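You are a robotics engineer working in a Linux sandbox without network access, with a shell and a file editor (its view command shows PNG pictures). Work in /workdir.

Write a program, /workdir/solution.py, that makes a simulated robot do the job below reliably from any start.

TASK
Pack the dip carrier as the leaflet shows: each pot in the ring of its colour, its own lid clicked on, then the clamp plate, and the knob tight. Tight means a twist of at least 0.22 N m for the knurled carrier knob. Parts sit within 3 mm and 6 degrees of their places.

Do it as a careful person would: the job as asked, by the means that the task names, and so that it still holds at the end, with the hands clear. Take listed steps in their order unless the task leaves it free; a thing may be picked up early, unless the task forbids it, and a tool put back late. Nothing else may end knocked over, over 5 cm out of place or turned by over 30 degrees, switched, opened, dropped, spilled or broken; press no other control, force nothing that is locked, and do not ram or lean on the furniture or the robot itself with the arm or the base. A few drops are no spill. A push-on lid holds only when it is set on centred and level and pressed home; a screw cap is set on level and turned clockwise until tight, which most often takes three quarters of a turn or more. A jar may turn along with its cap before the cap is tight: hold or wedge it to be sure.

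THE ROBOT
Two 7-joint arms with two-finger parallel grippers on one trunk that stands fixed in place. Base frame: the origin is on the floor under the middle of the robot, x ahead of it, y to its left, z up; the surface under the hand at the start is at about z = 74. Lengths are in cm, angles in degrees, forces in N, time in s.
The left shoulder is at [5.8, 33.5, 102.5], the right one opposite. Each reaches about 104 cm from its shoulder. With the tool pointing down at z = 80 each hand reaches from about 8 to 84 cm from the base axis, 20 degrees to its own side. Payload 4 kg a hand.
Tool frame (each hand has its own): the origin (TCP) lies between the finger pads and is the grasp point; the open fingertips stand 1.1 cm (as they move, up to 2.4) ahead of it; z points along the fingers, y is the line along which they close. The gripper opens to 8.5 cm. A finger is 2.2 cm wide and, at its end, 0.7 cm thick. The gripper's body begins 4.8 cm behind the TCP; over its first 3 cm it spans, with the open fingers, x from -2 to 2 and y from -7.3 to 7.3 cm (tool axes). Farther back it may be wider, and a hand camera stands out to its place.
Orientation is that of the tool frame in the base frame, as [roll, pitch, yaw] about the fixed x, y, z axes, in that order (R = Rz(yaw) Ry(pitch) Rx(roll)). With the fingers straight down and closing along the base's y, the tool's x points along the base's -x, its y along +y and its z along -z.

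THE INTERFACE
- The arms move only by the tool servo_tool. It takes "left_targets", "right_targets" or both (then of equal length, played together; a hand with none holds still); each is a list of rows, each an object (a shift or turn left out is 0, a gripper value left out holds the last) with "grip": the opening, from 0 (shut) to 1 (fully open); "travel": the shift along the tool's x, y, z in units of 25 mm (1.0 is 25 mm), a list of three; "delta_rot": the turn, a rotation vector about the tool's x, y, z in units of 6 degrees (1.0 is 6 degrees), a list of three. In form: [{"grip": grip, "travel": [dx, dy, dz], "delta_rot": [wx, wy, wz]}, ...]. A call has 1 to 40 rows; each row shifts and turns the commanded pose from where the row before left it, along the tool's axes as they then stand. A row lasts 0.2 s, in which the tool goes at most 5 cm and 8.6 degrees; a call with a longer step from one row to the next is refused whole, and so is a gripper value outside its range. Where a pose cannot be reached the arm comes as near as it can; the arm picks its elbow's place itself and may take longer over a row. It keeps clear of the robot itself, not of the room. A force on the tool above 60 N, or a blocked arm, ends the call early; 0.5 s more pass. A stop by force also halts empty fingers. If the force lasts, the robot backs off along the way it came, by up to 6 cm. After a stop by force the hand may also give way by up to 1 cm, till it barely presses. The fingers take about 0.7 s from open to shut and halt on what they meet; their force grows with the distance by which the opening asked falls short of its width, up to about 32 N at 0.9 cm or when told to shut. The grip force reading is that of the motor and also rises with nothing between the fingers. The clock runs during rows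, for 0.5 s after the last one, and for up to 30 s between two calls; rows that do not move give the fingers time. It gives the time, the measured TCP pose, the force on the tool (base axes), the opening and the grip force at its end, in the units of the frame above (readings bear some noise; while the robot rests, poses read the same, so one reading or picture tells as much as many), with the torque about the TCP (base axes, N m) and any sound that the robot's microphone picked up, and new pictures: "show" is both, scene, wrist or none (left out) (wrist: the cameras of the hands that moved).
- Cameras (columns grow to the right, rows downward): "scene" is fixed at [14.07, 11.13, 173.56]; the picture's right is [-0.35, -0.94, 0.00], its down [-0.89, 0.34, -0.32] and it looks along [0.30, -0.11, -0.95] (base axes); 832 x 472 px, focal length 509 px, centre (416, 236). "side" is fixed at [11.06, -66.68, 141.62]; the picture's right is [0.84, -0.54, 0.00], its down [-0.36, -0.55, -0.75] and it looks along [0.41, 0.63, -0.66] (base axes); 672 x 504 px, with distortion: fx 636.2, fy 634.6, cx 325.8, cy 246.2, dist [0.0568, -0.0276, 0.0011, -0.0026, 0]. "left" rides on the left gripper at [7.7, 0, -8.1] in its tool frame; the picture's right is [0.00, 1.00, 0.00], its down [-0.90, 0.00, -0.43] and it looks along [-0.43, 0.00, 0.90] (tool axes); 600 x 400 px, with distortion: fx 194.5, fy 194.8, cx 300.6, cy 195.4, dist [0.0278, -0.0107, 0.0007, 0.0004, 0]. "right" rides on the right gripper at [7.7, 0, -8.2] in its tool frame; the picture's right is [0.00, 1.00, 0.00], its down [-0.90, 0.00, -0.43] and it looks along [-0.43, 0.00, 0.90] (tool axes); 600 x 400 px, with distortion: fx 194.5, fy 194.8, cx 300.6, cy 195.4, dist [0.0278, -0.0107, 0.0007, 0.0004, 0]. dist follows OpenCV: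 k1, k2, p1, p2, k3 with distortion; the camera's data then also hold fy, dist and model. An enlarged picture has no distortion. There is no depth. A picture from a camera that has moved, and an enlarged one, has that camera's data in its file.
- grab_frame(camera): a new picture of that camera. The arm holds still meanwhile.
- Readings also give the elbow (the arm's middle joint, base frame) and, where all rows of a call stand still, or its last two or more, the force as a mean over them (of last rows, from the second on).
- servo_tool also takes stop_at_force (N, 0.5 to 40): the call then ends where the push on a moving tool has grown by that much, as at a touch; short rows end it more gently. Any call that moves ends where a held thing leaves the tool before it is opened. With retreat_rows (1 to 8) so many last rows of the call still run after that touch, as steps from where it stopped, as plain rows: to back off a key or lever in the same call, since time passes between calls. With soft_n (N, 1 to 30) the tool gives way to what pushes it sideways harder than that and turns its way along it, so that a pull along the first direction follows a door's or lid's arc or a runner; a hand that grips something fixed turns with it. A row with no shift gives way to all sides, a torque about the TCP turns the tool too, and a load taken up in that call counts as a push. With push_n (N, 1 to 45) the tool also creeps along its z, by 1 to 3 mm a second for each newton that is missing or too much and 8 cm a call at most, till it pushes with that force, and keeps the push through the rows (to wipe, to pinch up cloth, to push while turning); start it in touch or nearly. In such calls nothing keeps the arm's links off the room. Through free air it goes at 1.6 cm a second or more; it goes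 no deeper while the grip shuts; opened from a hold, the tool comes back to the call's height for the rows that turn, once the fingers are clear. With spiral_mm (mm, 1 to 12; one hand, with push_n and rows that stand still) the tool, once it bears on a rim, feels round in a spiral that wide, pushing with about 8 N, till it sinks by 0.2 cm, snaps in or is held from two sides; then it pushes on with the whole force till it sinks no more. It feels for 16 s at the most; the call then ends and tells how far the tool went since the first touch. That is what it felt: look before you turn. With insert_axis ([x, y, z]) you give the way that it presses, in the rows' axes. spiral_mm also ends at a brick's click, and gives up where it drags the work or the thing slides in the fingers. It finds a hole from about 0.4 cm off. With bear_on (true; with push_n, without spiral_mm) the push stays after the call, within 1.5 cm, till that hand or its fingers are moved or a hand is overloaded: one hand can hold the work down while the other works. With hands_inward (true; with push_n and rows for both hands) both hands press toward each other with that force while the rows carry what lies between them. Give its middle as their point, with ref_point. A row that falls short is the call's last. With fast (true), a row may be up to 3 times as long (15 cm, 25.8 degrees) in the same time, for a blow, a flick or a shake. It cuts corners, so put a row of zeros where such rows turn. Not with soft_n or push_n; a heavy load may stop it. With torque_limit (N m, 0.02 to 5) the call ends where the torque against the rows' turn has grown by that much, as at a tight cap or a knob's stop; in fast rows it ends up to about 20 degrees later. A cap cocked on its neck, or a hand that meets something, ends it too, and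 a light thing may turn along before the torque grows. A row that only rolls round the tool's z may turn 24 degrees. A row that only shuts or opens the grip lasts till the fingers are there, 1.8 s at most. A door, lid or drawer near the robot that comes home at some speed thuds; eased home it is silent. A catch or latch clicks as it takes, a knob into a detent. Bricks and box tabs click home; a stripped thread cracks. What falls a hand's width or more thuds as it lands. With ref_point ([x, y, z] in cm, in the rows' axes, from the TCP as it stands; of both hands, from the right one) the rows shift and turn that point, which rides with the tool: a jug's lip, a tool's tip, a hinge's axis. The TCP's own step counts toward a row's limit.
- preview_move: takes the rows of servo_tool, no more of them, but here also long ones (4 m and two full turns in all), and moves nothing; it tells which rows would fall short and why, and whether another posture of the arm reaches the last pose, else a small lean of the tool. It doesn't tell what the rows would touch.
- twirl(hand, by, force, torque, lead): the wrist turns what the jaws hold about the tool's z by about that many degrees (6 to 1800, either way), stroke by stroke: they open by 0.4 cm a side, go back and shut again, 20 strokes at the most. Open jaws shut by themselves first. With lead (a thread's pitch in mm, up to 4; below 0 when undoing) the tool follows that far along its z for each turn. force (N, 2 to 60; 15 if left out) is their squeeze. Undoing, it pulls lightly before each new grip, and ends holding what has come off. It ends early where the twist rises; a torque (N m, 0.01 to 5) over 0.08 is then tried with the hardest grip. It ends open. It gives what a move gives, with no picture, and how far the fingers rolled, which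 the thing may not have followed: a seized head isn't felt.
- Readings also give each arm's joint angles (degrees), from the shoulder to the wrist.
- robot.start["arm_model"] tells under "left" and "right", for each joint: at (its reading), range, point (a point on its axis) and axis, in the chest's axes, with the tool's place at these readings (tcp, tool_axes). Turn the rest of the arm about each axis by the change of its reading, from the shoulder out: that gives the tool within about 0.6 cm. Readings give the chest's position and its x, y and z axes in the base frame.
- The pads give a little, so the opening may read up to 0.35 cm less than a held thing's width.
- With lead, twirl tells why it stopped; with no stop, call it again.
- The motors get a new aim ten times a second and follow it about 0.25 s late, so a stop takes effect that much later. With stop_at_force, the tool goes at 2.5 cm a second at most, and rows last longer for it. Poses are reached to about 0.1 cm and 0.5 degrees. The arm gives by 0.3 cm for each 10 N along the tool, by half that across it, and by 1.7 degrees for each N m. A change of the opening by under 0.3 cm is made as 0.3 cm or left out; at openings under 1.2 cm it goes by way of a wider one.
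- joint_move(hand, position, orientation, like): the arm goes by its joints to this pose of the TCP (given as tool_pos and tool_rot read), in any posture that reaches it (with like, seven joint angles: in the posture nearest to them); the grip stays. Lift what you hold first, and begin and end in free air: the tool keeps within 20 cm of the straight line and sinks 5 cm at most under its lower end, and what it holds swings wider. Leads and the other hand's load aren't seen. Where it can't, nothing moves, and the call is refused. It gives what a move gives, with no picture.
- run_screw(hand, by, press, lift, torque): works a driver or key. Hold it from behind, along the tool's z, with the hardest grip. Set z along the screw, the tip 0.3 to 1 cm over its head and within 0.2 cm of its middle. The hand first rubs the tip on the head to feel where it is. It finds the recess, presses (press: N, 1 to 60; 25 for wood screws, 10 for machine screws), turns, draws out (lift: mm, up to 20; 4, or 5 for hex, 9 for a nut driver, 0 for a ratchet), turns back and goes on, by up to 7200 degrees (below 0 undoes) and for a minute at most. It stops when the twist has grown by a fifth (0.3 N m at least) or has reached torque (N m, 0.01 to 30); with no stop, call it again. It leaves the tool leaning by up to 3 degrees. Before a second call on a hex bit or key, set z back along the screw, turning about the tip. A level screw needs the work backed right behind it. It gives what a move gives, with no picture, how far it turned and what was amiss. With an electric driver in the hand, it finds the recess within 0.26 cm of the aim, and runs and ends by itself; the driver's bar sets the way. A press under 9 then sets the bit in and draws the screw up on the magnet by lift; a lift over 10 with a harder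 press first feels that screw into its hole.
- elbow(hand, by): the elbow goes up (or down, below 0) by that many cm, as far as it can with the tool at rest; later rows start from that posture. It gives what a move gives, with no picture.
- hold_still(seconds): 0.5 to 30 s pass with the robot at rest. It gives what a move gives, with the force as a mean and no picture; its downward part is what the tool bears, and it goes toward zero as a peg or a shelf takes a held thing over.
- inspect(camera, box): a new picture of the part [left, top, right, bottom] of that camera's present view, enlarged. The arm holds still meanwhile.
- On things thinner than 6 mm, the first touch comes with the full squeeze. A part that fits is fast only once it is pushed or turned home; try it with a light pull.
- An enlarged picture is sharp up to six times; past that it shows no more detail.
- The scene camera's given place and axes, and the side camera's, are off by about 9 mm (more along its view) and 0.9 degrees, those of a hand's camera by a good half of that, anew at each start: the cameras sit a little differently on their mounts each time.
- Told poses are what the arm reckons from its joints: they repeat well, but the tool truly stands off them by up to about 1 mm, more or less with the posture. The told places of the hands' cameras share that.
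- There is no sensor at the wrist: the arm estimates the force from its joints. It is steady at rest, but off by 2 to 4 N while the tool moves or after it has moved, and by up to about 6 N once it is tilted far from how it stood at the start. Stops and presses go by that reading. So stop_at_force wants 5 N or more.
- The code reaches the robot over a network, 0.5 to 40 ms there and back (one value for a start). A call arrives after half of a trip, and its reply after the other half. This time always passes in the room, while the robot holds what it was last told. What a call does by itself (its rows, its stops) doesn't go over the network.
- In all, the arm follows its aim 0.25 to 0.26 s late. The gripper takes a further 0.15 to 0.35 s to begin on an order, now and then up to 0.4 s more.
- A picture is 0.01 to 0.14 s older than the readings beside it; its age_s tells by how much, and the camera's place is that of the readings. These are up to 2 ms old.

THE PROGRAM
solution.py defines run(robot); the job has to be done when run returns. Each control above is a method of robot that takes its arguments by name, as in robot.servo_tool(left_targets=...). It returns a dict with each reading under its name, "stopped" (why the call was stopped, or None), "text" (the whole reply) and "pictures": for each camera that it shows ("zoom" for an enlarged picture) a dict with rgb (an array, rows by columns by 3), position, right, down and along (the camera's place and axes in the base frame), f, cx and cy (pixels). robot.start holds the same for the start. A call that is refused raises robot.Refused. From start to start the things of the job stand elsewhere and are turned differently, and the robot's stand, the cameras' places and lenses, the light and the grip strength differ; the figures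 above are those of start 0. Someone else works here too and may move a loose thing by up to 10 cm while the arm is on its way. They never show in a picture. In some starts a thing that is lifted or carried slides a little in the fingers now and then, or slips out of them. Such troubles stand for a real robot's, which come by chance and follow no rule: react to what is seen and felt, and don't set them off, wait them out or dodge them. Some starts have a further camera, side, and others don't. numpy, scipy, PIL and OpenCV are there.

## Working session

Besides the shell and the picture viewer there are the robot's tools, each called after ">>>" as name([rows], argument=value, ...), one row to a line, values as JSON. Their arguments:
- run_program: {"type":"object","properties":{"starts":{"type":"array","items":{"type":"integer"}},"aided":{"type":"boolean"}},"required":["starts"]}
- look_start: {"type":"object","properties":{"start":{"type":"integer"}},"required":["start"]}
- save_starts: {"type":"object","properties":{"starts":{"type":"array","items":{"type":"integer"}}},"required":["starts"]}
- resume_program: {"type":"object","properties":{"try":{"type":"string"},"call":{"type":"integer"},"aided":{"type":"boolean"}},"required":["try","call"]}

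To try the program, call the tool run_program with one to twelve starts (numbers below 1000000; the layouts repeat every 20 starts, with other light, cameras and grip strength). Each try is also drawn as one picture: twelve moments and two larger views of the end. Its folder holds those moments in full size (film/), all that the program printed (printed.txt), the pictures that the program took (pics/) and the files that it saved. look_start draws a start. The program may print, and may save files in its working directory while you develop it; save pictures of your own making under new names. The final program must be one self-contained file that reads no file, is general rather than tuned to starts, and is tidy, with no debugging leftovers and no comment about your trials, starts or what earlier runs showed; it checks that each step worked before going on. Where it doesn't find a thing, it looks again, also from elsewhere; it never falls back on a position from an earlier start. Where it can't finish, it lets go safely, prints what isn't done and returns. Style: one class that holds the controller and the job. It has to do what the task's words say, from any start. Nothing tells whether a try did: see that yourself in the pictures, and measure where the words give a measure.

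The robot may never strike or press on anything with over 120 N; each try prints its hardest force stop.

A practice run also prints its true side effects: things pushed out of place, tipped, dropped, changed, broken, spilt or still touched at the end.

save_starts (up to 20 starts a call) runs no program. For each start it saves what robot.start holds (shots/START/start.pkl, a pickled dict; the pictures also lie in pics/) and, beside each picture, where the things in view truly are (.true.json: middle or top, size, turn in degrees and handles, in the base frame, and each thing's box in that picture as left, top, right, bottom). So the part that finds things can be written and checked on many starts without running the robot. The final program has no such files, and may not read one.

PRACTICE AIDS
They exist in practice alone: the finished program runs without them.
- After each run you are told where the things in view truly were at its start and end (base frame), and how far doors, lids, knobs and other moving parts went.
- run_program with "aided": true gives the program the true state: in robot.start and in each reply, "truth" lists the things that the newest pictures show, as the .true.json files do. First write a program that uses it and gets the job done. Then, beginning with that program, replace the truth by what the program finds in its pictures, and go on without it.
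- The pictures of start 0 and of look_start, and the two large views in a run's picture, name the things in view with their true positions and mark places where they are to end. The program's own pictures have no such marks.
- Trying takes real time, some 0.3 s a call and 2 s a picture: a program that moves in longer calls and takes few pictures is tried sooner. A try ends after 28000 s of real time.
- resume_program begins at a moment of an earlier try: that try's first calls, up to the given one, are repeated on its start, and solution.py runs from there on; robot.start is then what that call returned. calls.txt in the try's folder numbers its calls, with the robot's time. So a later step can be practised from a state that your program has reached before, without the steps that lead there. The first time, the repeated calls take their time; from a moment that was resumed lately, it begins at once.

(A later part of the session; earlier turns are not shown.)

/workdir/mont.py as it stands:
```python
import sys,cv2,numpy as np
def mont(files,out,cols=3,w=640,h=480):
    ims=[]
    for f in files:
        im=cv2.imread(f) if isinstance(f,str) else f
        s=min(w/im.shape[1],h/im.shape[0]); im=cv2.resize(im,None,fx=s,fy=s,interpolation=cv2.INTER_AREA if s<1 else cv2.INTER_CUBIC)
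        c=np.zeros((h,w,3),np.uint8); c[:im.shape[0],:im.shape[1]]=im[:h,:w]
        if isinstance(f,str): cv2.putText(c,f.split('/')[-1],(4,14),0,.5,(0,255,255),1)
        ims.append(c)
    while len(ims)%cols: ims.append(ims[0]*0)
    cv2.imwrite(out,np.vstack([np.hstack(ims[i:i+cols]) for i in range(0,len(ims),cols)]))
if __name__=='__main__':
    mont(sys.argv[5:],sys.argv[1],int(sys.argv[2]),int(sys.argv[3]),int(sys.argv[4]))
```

>>> run_program(starts=[750010,750011,750012,750013,750014,750015,750016,750017,750018,750019])

```text
start 750010: the program ran to its end; ended at 723 s after 394 calls; force stops 0; side effects: none; picture: runs/076_start750010/film.png
truly, at the start (base frame, cm): slate dip carrier middle [52.8, 1.0, 78.5], turned -90.0 degrees; red dip pot middle [39.0, -17.5, 76.8], turned -8.0 degrees; yellow dip pot middle [48.1, 17.0, 76.8], turned 87.0 degrees; green dip pot middle [41.8, 19.0, 76.8], turned 90.0 degrees; blue dip pot middle [35.4, -25.3, 76.0], turned -3.0 degrees; white dip pot middle [41.3, 30.6, 76.8], turned -108.0 degrees; clamp plate middle [61.6, -18.5, 75.6], turned 90.0 degrees; red dip lid middle [61.3, 16.3, 75.3], turned 178.0 degrees; yellow dip lid middle [50.0, -17.0, 75.3], turned 90.0 degrees; green dip lid middle [59.8, 28.0, 75.3], turned 90.0 degrees; blue dip lid middle [50.8, 28.0, 75.3], turned 90.0 degrees; white dip lid middle [51.5, -33.2, 75.3], turned 111.0 degrees; knurled carrier knob middle [43.3, -32.5, 76.0], turned 40.0 degrees; dip lid board middle [52.8, -24.0, 74.4], turned -90.0 degrees; dip pot board middle [52.8, 26.0, 74.4], turned -90.0 degrees
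truly, at the end (base frame, cm): slate dip carrier middle [52.8, 1.0, 78.5], turned -90.0 degrees; red dip pot middle [46.1, 1.0, 77.6], turned 7.0 degrees; yellow dip pot middle [50.8, -5.3, 77.6], turned 103.0 degrees; green dip pot middle [58.3, -3.0, 77.6], turned 59.0 degrees; blue dip pot middle [58.4, 5.0, 77.6], turned -19.0 degrees; white dip pot middle [50.8, 7.5, 77.6], turned -74.0 degrees; clamp plate middle [52.8, 1.1, 80.7], turned 111.0 degrees; red dip lid middle [46.1, 1.0, 79.3], turned 156.0 degrees; yellow dip lid middle [50.8, -5.3, 79.3], turned 102.0 degrees; green dip lid middle [58.3, -3.0, 79.4], turned 84.0 degrees; blue dip lid middle [58.4, 5.0, 79.3], turned 75.0 degrees; white dip lid middle [50.8, 7.5, 79.3], turned 118.0 degrees; knurled carrier knob middle [52.8, 1.0, 82.8], turned -21.0 degrees; dip pot board middle [52.8, 26.0, 74.4], turned -90.0 degrees; dip lid board middle [52.8, -24.0, 74.4], turned -90.0 degrees
the carrier is packed

start 750011: the program ran to its end; ended at 737 s after 410 calls; force stops 0; side effects: none; picture: runs/076_start750011/film.png
truly, at the start (base frame, cm): slate dip carrier middle [54.2, 5.9, 78.5], turned -91.0 degrees; red dip pot middle [39.0, -10.6, 76.8], turned -25.0 degrees; yellow dip pot middle [52.7, 21.7, 76.8], turned -104.0 degrees; green dip pot middle [41.8, 24.0, 76.8], turned 90.0 degrees; blue dip pot middle [62.9, -31.5, 76.8], turned 19.0 degrees; white dip pot middle [43.4, 31.1, 76.8], turned 109.0 degrees; clamp plate middle [61.8, -14.5, 75.6], turned 90.0 degrees; red dip lid middle [60.1, 21.5, 75.3], turned -177.0 degrees; yellow dip lid middle [51.0, -11.0, 75.3], turned -25.0 degrees; green dip lid middle [60.2, 31.6, 75.3], turned 76.0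 degrees; blue dip lid middle [51.8, 36.3, 75.3], turned -53.0 degrees; white dip lid middle [42.0, -28.5, 75.3], turned 66.0 degrees; knurled carrier knob middle [41.6, -20.0, 76.0], turned 81.0 degrees; dip pot board middle [52.8, 31.0, 74.4], turned -90.0 degrees; dip lid board middle [52.9, -19.9, 74.4], turned -90.0 degrees; dip carrier leaflet middle [83.0, 15.9, 87.3], turned -99.0 degrees
truly, at the end (base frame, cm): slate dip carrier middle [54.2, 6.0, 78.5], turned -91.0 degrees; red dip pot middle [47.4, 6.0, 77.6], turned -16.0 degrees; yellow dip pot middle [52.0, -0.4, 77.6], turned -114.0 degrees; green dip pot middle [59.7, 1.8, 77.6], turned 50.0 degrees; blue dip pot middle [59.8, 9.7, 77.6], turned -45.0 degrees; white dip pot middle [52.3, 12.5, 77.6], turned 88.0 degrees; clamp plate middle [54.2, 6.0, 80.7], turned 117.0 degrees; red dip lid middle [47.4, 6.0, 79.3], turned 157.0 degrees; yellow dip lid middle [52.0, -0.4, 79.4], turned -15.0 degrees; green dip lid middle [59.7, 1.8, 79.3], turned 30.0 degrees; blue dip lid middle [59.8, 9.7, 79.3], turned -84.0 degrees; white dip lid middle [52.3, 12.5, 79.3], turned 133.0 degrees; knurled carrier knob middle [54.2, 6.0, 82.8], turned 7.0 degrees; dip pot board middle [52.8, 31.0, 74.4], turned -90.0 degrees; dip lid board middle [52.9, -19.9, 74.4], turned -90.0 degrees
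the carrier is packed

start 750012: the program ran to its end; ended at 779 s after 431 calls; force stops 0; side effects: none; picture: runs/076_start750012/film.png
truly, at the start (base frame, cm): slate dip carrier middle [41.4, -3.9, 78.5], turned -88.0 degrees; red dip pot middle [29.6, -21.6, 76.8], turned 0.0 degrees; yellow dip pot middle [40.8, 14.0, 76.8], turned 90.0 degrees; green dip pot middle [32.2, 13.0, 76.8], turned -53.0 degrees; blue dip pot middle [38.9, -29.6, 76.8], turned -42.0 degrees; white dip pot middle [35.0, 25.8, 76.8], turned 8.0 degrees; clamp plate middle [51.6, -23.5, 75.6], turned 90.0 degrees; red dip lid middle [49.8, 14.0, 75.3], turned 90.0 degrees; yellow dip lid middle [41.0, -19.6, 75.3], turned 73.0 degrees; green dip lid middle [49.8, 23.0, 75.3], turned 90.0 degrees; blue dip lid middle [42.2, 22.0, 75.3], turned 7.0 degrees; white dip lid middle [49.1, -34.4, 75.3], turned 73.0 degrees; knurled carrier knob middle [28.1, -38.6, 76.0], turned -8.0 degrees; dip pot board middle [42.8, 21.0, 74.4], turned -90.0 degrees; dip lid board middle [42.8, -29.0, 74.4], turned -90.0 degrees; dip carrier leaflet middle [70.9, -6.1, 87.3], turned -86.0 degrees
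truly, at the end (base frame, cm): slate dip carrier middle [41.5, -4.2, 78.5], turned -89.0 degrees; red dip pot middle [34.7, -4.4, 77.6], turned 18.0 degrees; yellow dip pot middle [39.6, -10.6, 77.6], turned 66.0 degrees; green dip pot middle [47.1, -8.0, 77.6], turned -73.0 degrees; blue dip pot middle [46.9, -0.1, 77.6], turned -52.0 degrees; white dip pot middle [39.3, 2.2, 77.6], turned 51.0 degrees; clamp plate middle [41.5, -4.2, 80.7], turned 117.0 degrees; red dip lid middle [34.7, -4.4, 79.4], turned 36.0 degrees; yellow dip lid middle [39.6, -10.6, 79.3], turned 85.0 degrees; green dip lid middle [47.1, -8.0, 79.3], turned 172.0 degrees; blue dip lid middle [46.9, -0.2, 79.3], turned -9.0 degrees; white dip lid middle [39.3, 2.2, 79.3], turned 84.0 degrees; knurled carrier knob middle [41.5, -4.2, 82.8], turned -101.0 degrees; dip lid board middle [42.8, -29.0, 74.4], turned -90.0 degrees; dip pot board middle [42.8, 21.0, 74.4], turned -90.0 degrees; tea towel middle [71.7, 46.9, 76.2], its own corners [[73.0, 60.5, 74.1], [65.9, 46.3, 74.1], [79.4, 35.5, 74.1], [74.0, 43.9, 79.4]], 19% lying open
the carrier is packed

start 750013: the program ran to its end; ended at 745 s after 411 calls; force stops 0; side effects: none; picture: runs/076_start750013/film.png
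truly, at the start (base frame, cm): slate dip carrier middle [43.0, 1.4, 78.5], turned -90.0 degrees; red dip pot middle [28.5, -17.0, 76.8], turned 15.0 degrees; yellow dip pot middle [40.5, 21.6, 76.8], turned 176.0 degrees; green dip pot middle [31.8, 19.0, 76.8], turned 90.0 degrees; blue dip pot middle [53.6, -37.5, 76.6], turned -158.0 degrees; white dip pot middle [31.0, 30.8, 76.8], turned 24.0 degrees; clamp plate middle [51.6, -18.5, 75.6], turned 90.0 degrees; red dip lid middle [49.1, 17.9, 75.3], turned 180.0 degrees; yellow dip lid middle [40.8, -16.0, 75.3], turned -163.0 degrees; green dip lid middle [52.1, 31.0, 75.3], turned -14.0 degrees; blue dip lid middle [40.0, 29.9, 75.3], turned 114.0 degrees; white dip lid middle [30.1, -35.5, 75.3], turned 34.0 degrees; knurled carrier knob middle [43.2, -34.8, 76.0], turned -15.0 degrees; dip lid board middle [42.8, -24.0, 74.4], turned -90.0 degrees; dip pot board middle [42.8, 26.0, 74.4], turned -90.0 degrees; dip carrier leaflet middle [74.6, -0.6, 87.3], turned -81.0 degrees
truly, at the end (base frame, cm): slate dip carrier middle [43.0, 1.5, 78.5], turned -90.0 degrees; red dip pot middle [36.2, 1.4, 77.6], turned 28.0 degrees; yellow dip pot middle [41.0, -4.9, 77.6], turned 148.0 degrees; green dip pot middle [48.6, -2.6, 77.6], turned 67.0 degrees; blue dip pot middle [48.5, 5.3, 77.6], turned -96.0 degrees; white dip pot middle [41.0, 8.0, 77.6], turned 1.0 degrees; clamp plate middle [43.1, 1.5, 80.7], turned 115.0 degrees; red dip lid middle [36.2, 1.4, 79.4], turned 153.0 degrees; yellow dip lid middle [41.0, -4.9, 79.3], turned -156.0 degrees; green dip lid middle [48.6, -2.6, 79.3], turned -15.0 degrees; blue dip lid middle [48.5, 5.3, 79.3], turned 87.0 degrees; white dip lid middle [41.0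, 8.0, 79.3], turned -175.0 degrees; knurled carrier knob middle [43.0, 1.5, 82.8], turned -61.0 degrees; dip pot board middle [42.8, 26.0, 74.4], turned -90.0 degrees; dip lid board middle [42.8, -24.0, 74.4], turned -90.0 degrees; tea towel middle [71.7, 51.9, 76.2], its own corners [[73.0, 65.5, 74.1], [65.9, 51.3, 74.1], [79.4, 40.5, 74.1], [74.0, 48.9, 79.4]], 19% lying open
the carrier is packed

start 750014: the program ran to its end; ended at 777 s after 417 calls; force stops 0; side effects: none; picture: runs/076_start750014/film.png
truly, at the start (base frame, cm): slate dip carrier middle [54.2, 5.6, 78.5], turned -89.0 degrees; red dip pot middle [69.0, -24.3, 76.5], turned 163.0 degrees; yellow dip pot middle [50.7, 24.4, 76.8], turned 128.0 degrees; green dip pot middle [43.7, 23.1, 76.8], turned 88.0 degrees; blue dip pot middle [51.8, -28.1, 76.8], turned -14.0 degrees; white dip pot middle [41.1, 30.0, 76.8], turned 159.0 degrees; clamp plate middle [61.6, -13.5, 75.6], turned 90.0 degrees; red dip lid middle [59.1, 23.7, 75.3], turned 90.0 degrees; yellow dip lid middle [50.0, -12.0, 75.3], turned 90.0 degrees; green dip lid middle [59.2, 32.7, 75.3], turned 90.0 degrees; blue dip lid middle [50.2, 32.8, 75.3], turned 90.0 degrees; white dip lid middle [43.3, -29.0, 75.3], turned -105.0 degrees; knurled carrier knob middle [64.0, -32.7, 75.5], turned 16.0 degrees; dip lid board middle [52.8, -19.0, 74.4], turned -90.0 degrees; dip pot board middle [52.1, 30.8, 74.4], turned -90.0 degrees
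truly, at the end (base frame, cm): slate dip carrier middle [49.0, 4.7, 78.5], turned -88.0 degrees; red dip pot middle [42.3, 4.3, 77.6], turned 176.0 degrees; yellow dip pot middle [47.2, -1.8, 77.6], turned 99.0 degrees; green dip pot middle [54.7, 0.9, 77.6], turned -34.0 degrees; blue dip pot middle [54.4, 8.8, 77.6], turned -79.0 degrees; white dip pot middle [46.7, 11.1, 77.6], turned 136.0 degrees; clamp plate middle [49.0, 4.7, 80.7], turned 112.0 degrees; red dip lid middle [42.3, 4.3, 79.3], turned 26.0 degrees; yellow dip lid middle [47.2, -1.8, 79.4], turned 101.0 degrees; green dip lid middle [54.7, 0.9, 79.3], turned 158.0 degrees; blue dip lid middle [54.3, 8.8, 79.4], turned 76.0 degrees; white dip lid middle [46.7, 11.1, 79.3], turned -99.0 degrees; knurled carrier knob middle [48.9, 4.7, 82.8], turned 8.0 degrees; dip pot board middle [52.1, 30.8, 74.4], turned -90.0 degrees; dip lid board middle [52.8, -19.0, 74.4], turned -90.0 degrees
the carrier is packed

start 750015: the program ran to its end; ended at 768 s after 422 calls; force stops 0; side effects: none; picture: runs/076_start750015/film.png
truly, at the start (base frame, cm): slate dip carrier middle [42.8, 1.0, 78.5], turned -90.0 degrees; red dip pot middle [30.1, -15.4, 76.8], turned -114.0 degrees; yellow dip pot middle [39.8, 16.6, 76.8], turned 41.0 degrees; green dip pot middle [31.8, 19.0, 76.8], turned 90.0 degrees; blue dip pot middle [31.7, -30.5, 76.8], turned 157.0 degrees; white dip pot middle [31.5, 31.1, 76.8], turned -114.0 degrees; clamp plate middle [52.0, -18.6, 75.6], turned 91.0 degrees; red dip lid middle [49.8, 19.0, 75.3], turned 90.0 degrees; yellow dip lid middle [40.4, -17.4, 75.3], turned 91.0 degrees; green dip lid middle [49.9, 32.0, 75.3], turned 15.0 degrees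; blue dip lid middle [40.8, 28.0, 75.3], turned 90.0 degrees; white dip lid middle [46.1, -35.6, 75.3], turned 95.0 degrees; knurled carrier knob middle [39.2, -29.6, 76.0], turned -134.0 degrees; dip carrier leaflet middle [73.3, 10.0, 87.3], turned -97.0 degrees; dip pot board middle [42.8, 26.0, 74.4], turned -90.0 degrees; dip lid board middle [43.3, -24.3, 74.4], turned -89.0 degrees
truly, at the end (base frame, cm): slate dip carrier middle [49.7, -0.3, 78.5], turned -93.0 degrees; red dip pot middle [43.0, 0.0, 77.6], turned -108.0 degrees; yellow dip pot middle [47.3, -6.6, 77.6], turned 29.0 degrees; green dip pot middle [55.0, -4.6, 77.6], turned 66.0 degrees; blue dip pot middle [55.5, 3.4, 77.6], turned 157.0 degrees; white dip pot middle [48.1, 6.3, 77.6], turned -81.0 degrees; clamp plate middle [49.8, -0.2, 80.7], turned 111.0 degrees; red dip lid middle [43.0, 0.0, 79.4], turned 96.0 degrees; yellow dip lid middle [47.3, -6.6, 79.3], turned 100.0 degrees; green dip lid middle [55.0, -4.6, 79.4], turned 81.0 degrees; blue dip lid middle [55.5, 3.4, 79.3], turned 68.0 degrees; white dip lid middle [48.1, 6.3, 79.3], turned 98.0 degrees; knurled carrier knob middle [49.7, -0.3, 82.8], turned -174.0 degrees; dip pot board middle [42.8, 26.0, 74.4], turned -90.0 degrees; dip lid board middle [43.3, -24.3, 74.4], turned -89.0 degrees; tea towel middle [71.7, 51.9, 76.2], its own corners [[73.0, 65.5, 74.1], [65.9, 51.3, 74.1], [79.4, 40.5, 74.1], [73.9, 48.9, 79.4]], 19% lying open
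the carrier is packed

start 750016: the program ran to its end; ended at 820 s after 462 calls; force stops 0; side effects: none; picture: runs/076_start750016/film.png
truly, at the start (base frame, cm): slate dip carrier middle [42.8, -4.0, 78.5], turned -90.0 degrees; red dip pot middle [31.8, -22.0, 76.8], turned 90.0 degrees; yellow dip pot middle [42.1, 13.2, 76.8], turned -6.0 degrees; green dip pot middle [31.8, 14.0, 76.8], turned 90.0 degrees; blue dip pot middle [52.5, -40.7, 76.8], turned 111.0 degrees; white dip pot middle [31.8, 23.0, 76.8], turned 90.0 degrees; clamp plate middle [51.6, -23.5, 75.6], turned 90.0 degrees; red dip lid middle [49.8, 14.0, 75.3], turned 90.0 degrees; yellow dip lid middle [40.5, -24.0, 75.3], turned 83.0 degrees; green dip lid middle [49.2, 26.9, 75.3], turned -128.0 degrees; blue dip lid middle [40.8, 23.0, 75.3], turned 90.0 degrees; white dip lid middle [38.9, -40.9, 75.3], turned 165.0 degrees; knurled carrier knob middle [53.3, -33.4, 76.0], turned 86.0 degrees; dip lid board middle [42.8, -29.0, 74.4], turned -90.0 degrees; dip pot board middle [42.8, 21.0, 74.4], turned -90.0 degrees; dip carrier leaflet middle [73.6, -0.7, 87.3], turned -102.0 degrees
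truly, at the end (base frame, cm): slate dip carrier middle [42.8, -4.0, 78.5], turned -90.0 degrees; red dip pot middle [36.1, -4.1, 77.6], turned 111.0 degrees; yellow dip pot middle [40.8, -10.4, 77.6], turned -28.0 degrees; green dip pot middle [48.3, -8.1, 77.6], turned 76.0 degrees; blue dip pot middle [48.3, -0.1, 77.6], turned 54.0 degrees; white dip pot middle [40.8, 2.4, 77.6], turned 83.0 degrees; clamp plate middle [42.8, -4.1, 80.7], turned 116.0 degrees; red dip lid middle [36.1, -4.1, 79.4], turned 69.0 degrees; yellow dip lid middle [40.8, -10.4, 79.3], turned 83.0 degrees; green dip lid middle [48.3, -8.1, 79.3], turned -122.0 degrees; blue dip lid middle [48.3, -0.1, 79.4], turned 92.0 degrees; white dip lid middle [40.8, 2.4, 79.3], turned -178.0 degrees; knurled carrier knob middle [42.8, -4.0, 82.8], turned 30.0 degrees; dip lid board middle [42.8, -29.0, 74.4], turned -90.0 degrees; dip pot board middle [42.8, 21.0, 74.4], turned -90.0 degrees; tea towel middle [71.7, 46.9, 76.2], its own corners [[73.0, 60.5, 74.1], [65.9, 46.3, 74.1], [79.4, 35.5, 74.1], [73.9, 43.9, 79.4]], 19% lying open
blue lid: it slipped out of the fingers
the carrier is packed

start 750017: the program ran to its end; ended at 766 s after 413 calls; force stops 0; side effects: none; picture: runs/076_start750017/film.png
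truly, at the start (base frame, cm): slate dip carrier middle [47.8, -4.0, 78.5], turned -90.0 degrees; red dip pot middle [31.7, -23.4, 76.5], turned -27.0 degrees; yellow dip pot middle [44.4, 14.1, 76.8], turned -125.0 degrees; green dip pot middle [36.2, 13.9, 76.8], turned 89.0 degrees; blue dip pot middle [48.5, -34.8, 76.8], turned 36.0 degrees; white dip pot middle [36.3, 22.9, 76.8], turned 89.0 degrees; clamp plate middle [56.8, -24.5, 75.6], turned 88.0 degrees; red dip lid middle [54.2, 13.6, 75.3], turned 89.0 degrees; yellow dip lid middle [45.2, -22.6, 75.3], turned 88.0 degrees; green dip lid middle [54.3, 22.6, 75.3], turned 89.0 degrees; blue dip lid middle [46.4, 24.3, 75.3], turned 58.0 degrees; white dip lid middle [52.2, -42.6, 75.3], turned -5.0 degrees; knurled carrier knob middle [38.6, -39.5, 76.0], turned -73.0 degrees; dip lid board middle [47.8, -29.7, 74.4], turned -92.0 degrees; dip pot board middle [47.3, 20.7, 74.4], turned -91.0 degrees; dip carrier leaflet middle [78.0, -8.1, 87.3], turned -96.0 degrees
truly, at the end (base frame, cm): slate dip carrier middle [47.8, -4.0, 78.5], turned -90.0 degrees; red dip pot middle [41.1, -4.0, 77.6], turned -51.0 degrees; yellow dip pot middle [45.8, -10.4, 77.6], turned -146.0 degrees; green dip pot middle [53.4, -8.0, 77.6], turned 69.0 degrees; blue dip pot middle [53.3, -0.1, 77.6], turned -23.0 degrees; white dip pot middle [45.8, 2.5, 77.6], turned 76.0 degrees; clamp plate middle [47.8, -4.0, 80.7], turned 107.0 degrees; red dip lid middle [41.1, -4.0, 79.3], turned 64.0 degrees; yellow dip lid middle [45.8, -10.4, 79.4], turned 103.0 degrees; green dip lid middle [53.3, -8.0, 79.3], turned 79.0 degrees; blue dip lid middle [53.3, -0.1, 79.4], turned 35.0 degrees; white dip lid middle [45.8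, 2.5, 79.3], turned 16.0 degrees; knurled carrier knob middle [47.8, -4.0, 82.8], turned -119.0 degrees; dip lid board middle [47.8, -29.7, 74.4], turned -92.0 degrees; dip pot board middle [47.3, 20.7, 74.4], turned -91.0 degrees
the carrier is packed

start 750018: the program ran to its end; ended at 749 s after 402 calls; force stops 0; side effects: none; picture: runs/076_start750018/film.png
truly, at the start (base frame, cm): slate dip carrier middle [49.6, -3.9, 78.5], turned -88.0 degrees; red dip pot middle [36.0, -20.5, 76.8], turned -151.0 degrees; yellow dip pot middle [43.0, 12.0, 76.8], turned 17.0 degrees; green dip pot middle [35.9, 14.5, 76.8], turned 89.0 degrees; blue dip pot middle [29.5, -30.0, 76.0], turned 158.0 degrees; white dip pot middle [38.5, 20.5, 76.8], turned 0.0 degrees; clamp plate middle [56.6, -23.5, 75.6], turned 90.0 degrees; red dip lid middle [53.9, 14.0, 75.3], turned 89.0 degrees; yellow dip lid middle [45.0, -22.0, 75.3], turned 90.0 degrees; green dip lid middle [56.5, 24.3, 75.3], turned 146.0 degrees; blue dip lid middle [45.8, 26.4, 75.3], turned 161.0 degrees; white dip lid middle [40.1, -38.2, 75.3], turned 35.0 degrees; knurled carrier knob middle [51.3, -41.0, 76.0], turned 93.0 degrees; dip pot board middle [47.1, 21.2, 74.4], turned -91.0 degrees; dip lid board middle [47.8, -29.0, 74.4], turned -90.0 degrees; dip carrier leaflet middle [78.7, -11.7, 87.3], turned -102.0 degrees
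truly, at the end (base frame, cm): slate dip carrier middle [49.6, -3.9, 78.5], turned -88.0 degrees; red dip pot middle [42.7, -4.2, 77.6], turned -136.0 degrees; yellow dip pot middle [47.7, -10.3, 77.6], turned 20.0 degrees; green dip pot middle [55.2, -7.7, 77.6], turned 69.0 degrees; blue dip pot middle [55.0, 0.2, 77.6], turned 171.0 degrees; white dip pot middle [47.3, 2.5, 77.6], turned -9.0 degrees; clamp plate middle [49.5, -3.9, 80.7], turned 113.0 degrees; red dip lid middle [42.7, -4.2, 79.3], turned 64.0 degrees; yellow dip lid middle [47.7, -10.3, 79.3], turned 108.0 degrees; green dip lid middle [55.2, -7.7, 79.3], turned 111.0 degrees; blue dip lid middle [55.0, 0.2, 79.4], turned 137.0 degrees; white dip lid middle [47.3, 2.5, 79.3], turned 53.0 degrees; knurled carrier knob middle [49.6, -3.9, 82.8], turned 48.0 degrees; dip lid board middle [47.8, -29.0, 74.4], turned -90.0 degrees; dip pot board middle [47.1, 21.2, 74.4], turned -91.0 degrees
the carrier is packed

start 750019: the program ran to its end; ended at 752 s after 411 calls; force stops 0; side effects: none; picture: runs/076_start750019/film.png
truly, at the start (base frame, cm): slate dip carrier middle [52.8, -9.0, 78.5], turned -90.0 degrees; red dip pot middle [37.6, -27.0, 76.8], turned -179.0 degrees; yellow dip pot middle [50.5, 9.8, 76.8], turned 89.0 degrees; green dip pot middle [42.5, 12.8, 76.8], turned 94.0 degrees; blue dip pot middle [43.1, -38.3, 76.8], turned -171.0 degrees; white dip pot middle [41.7, 19.0, 76.8], turned 89.0 degrees; clamp plate middle [57.9, -28.3, 75.6], turned 94.0 degrees; red dip lid middle [62.2, 10.4, 75.3], turned 154.0 degrees; yellow dip lid middle [46.6, -25.9, 75.3], turned 73.0 degrees; green dip lid middle [58.4, 20.0, 75.3], turned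 111.0 degrees; blue dip lid middle [50.7, 18.8, 75.3], turned 89.0 degrees; white dip lid middle [50.3, -41.7, 75.3], turned -168.0 degrees; knurled carrier knob middle [57.4, -38.6, 76.0], turned -180.0 degrees; dip lid board middle [49.5, -34.4, 74.4], turned -86.0 degrees; dip pot board middle [52.6, 16.8, 74.4], turned -91.0 degrees; dip carrier leaflet middle [82.2, 0.6, 87.3], turned -95.0 degrees
truly, at the end (base frame, cm): slate dip carrier middle [52.8, -9.0, 78.5], turned -90.0 degrees; red dip pot middle [46.1, -9.1, 77.6], turned -159.0 degrees; yellow dip pot middle [50.8, -15.4, 77.6], turned 66.0 degrees; green dip pot middle [58.3, -12.9, 77.6], turned 59.0 degrees; blue dip pot middle [58.4, -5.1, 77.6], turned 129.0 degrees; white dip pot middle [50.8, -2.4, 77.6], turned 76.0 degrees; clamp plate middle [52.9, -9.0, 80.7], turned 116.0 degrees; red dip lid middle [46.1, -9.1, 79.3], turned 101.0 degrees; yellow dip lid middle [50.8, -15.4, 79.4], turned 91.0 degrees; green dip lid middle [58.3, -12.9, 79.3], turned 126.0 degrees; blue dip lid middle [58.4, -5.1, 79.3], turned 77.0 degrees; white dip lid middle [50.8, -2.4, 79.4], turned -140.0 degrees; knurled carrier knob middle [52.8, -9.0, 82.8], turned 131.0 degrees; dip lid board middle [49.5, -34.4, 74.4], turned -86.0 degrees; dip pot board middle [52.6, 16.8, 74.4], turned -91.0 degrees
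the carrier is packed
```

```bash
cd /workdir && cmp solution.py runs/076_start750019/solution.py && echo same && ls runs/076_start750015/film && python3 - <<'E'
import cv2,glob
from mont import mont
ims=[]
for d in sorted(glob.glob('runs/076_*')):
    im=cv2.imread(d+'/film.png')[600:1000,0:640].copy(); cv2.putText(im,d[-6:],(6,40),0,.8,(0,255,255),2); ims.append(im)
for s in ('750014','750015'):
    im=cv2.imread(f'runs/076_start{s}/film.png'); top=im[:200]; 
    import numpy as np
    im=np.vstack([top[:,:640],top[:,640:]]); cv2.putText(im,s,(60,20),0,.6,(0,255,255),2); ims.append(im)
mont(ims,'tmp.png',3,600,375)
E
```

```text
same
00_0s.png
01_27s.png
02_70s.png
03_99s.png
04_133s.png
05_188s.png
06_241s.png
07_337s.png
08_418s.png
09_521s.png
10_724s.png
11_768s.png
```

View /workdir/tmp.png

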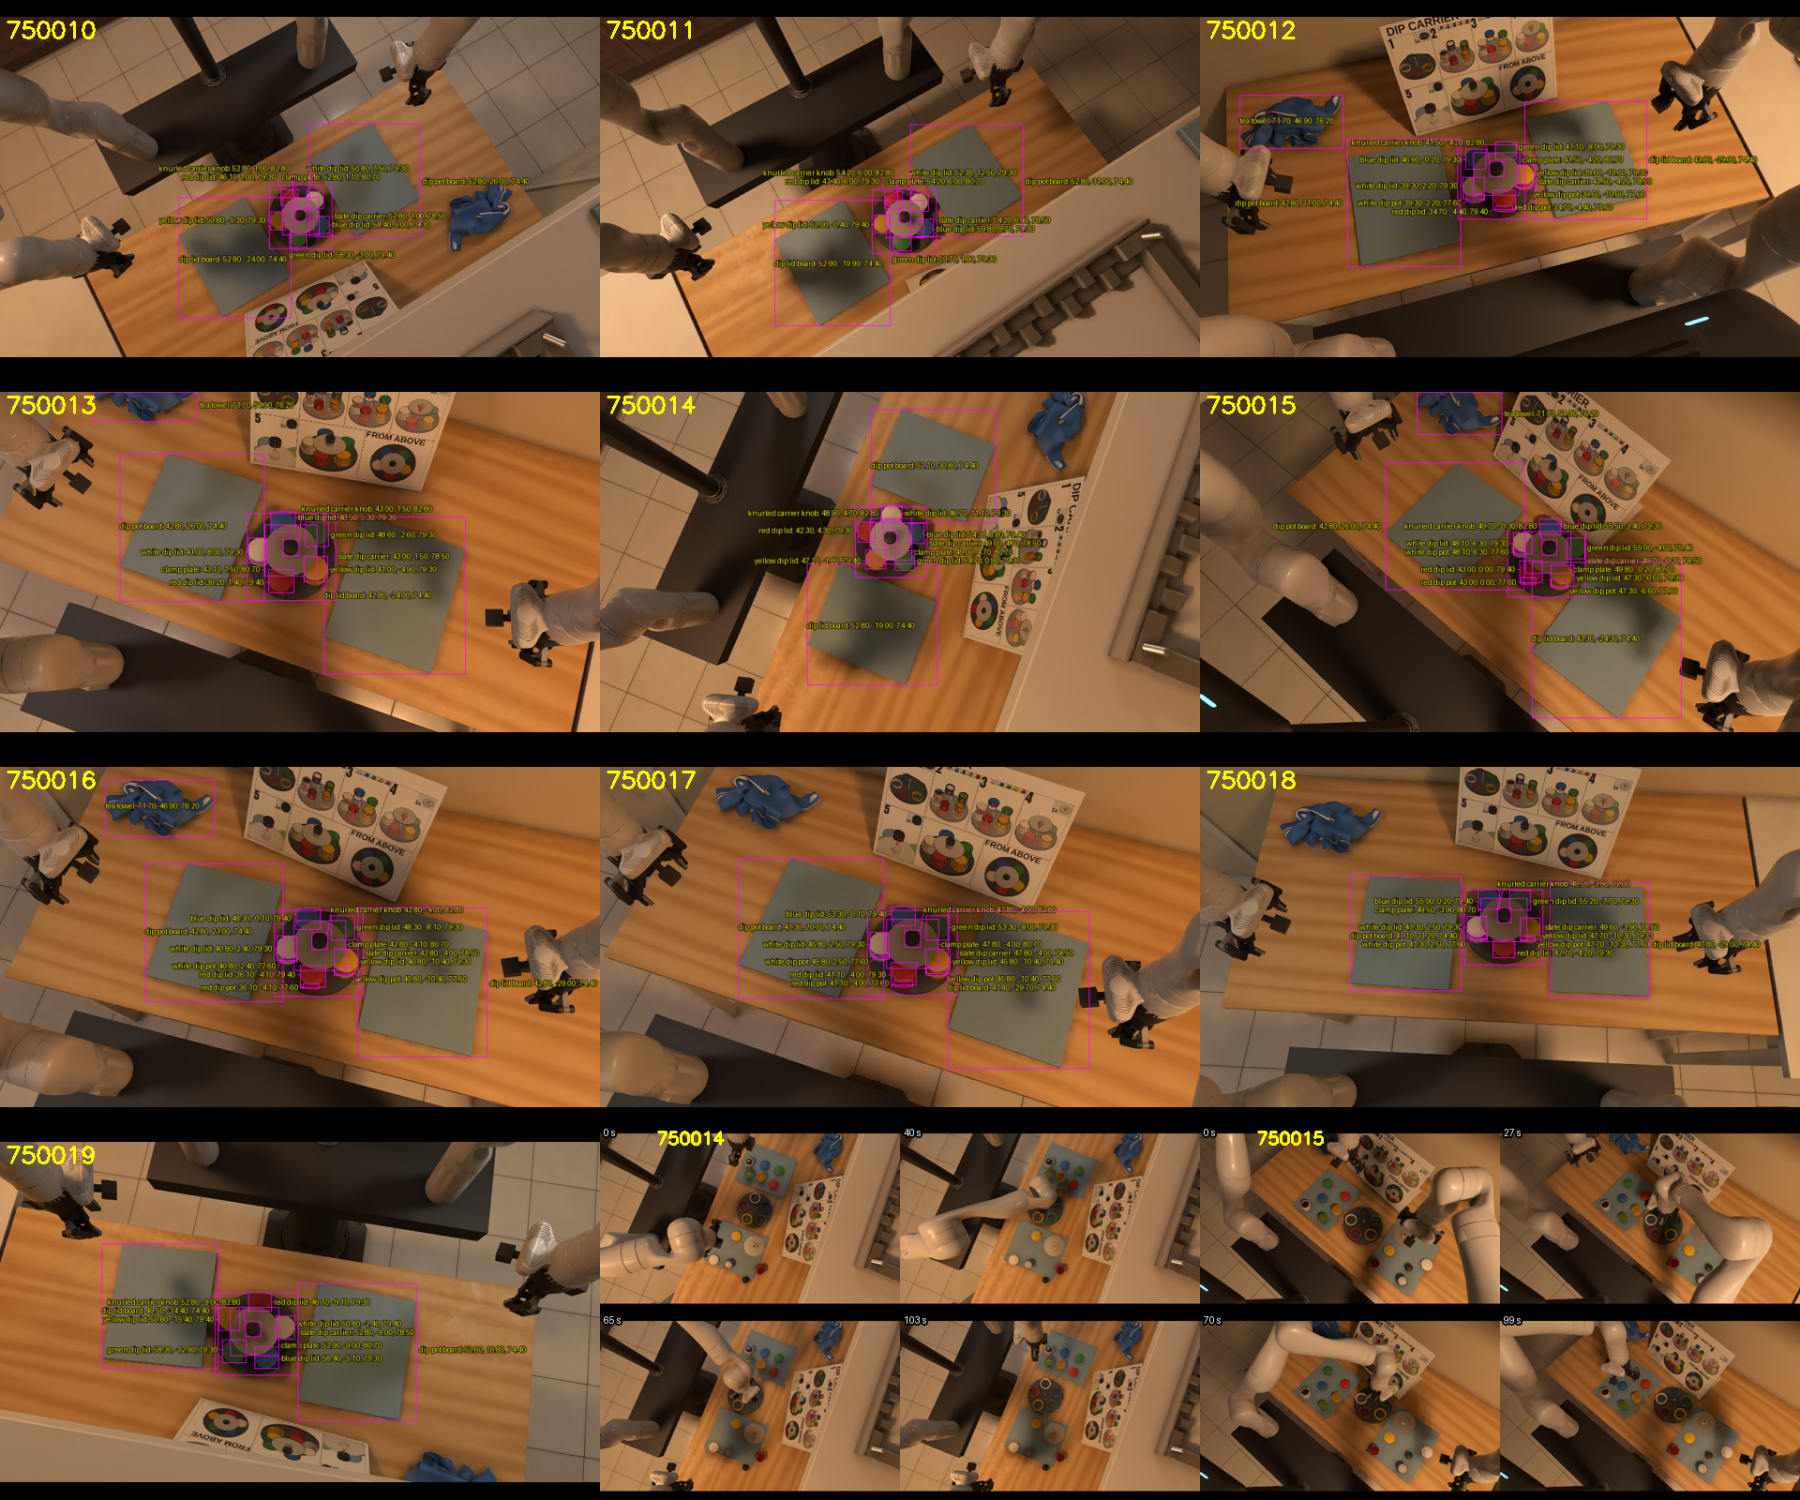

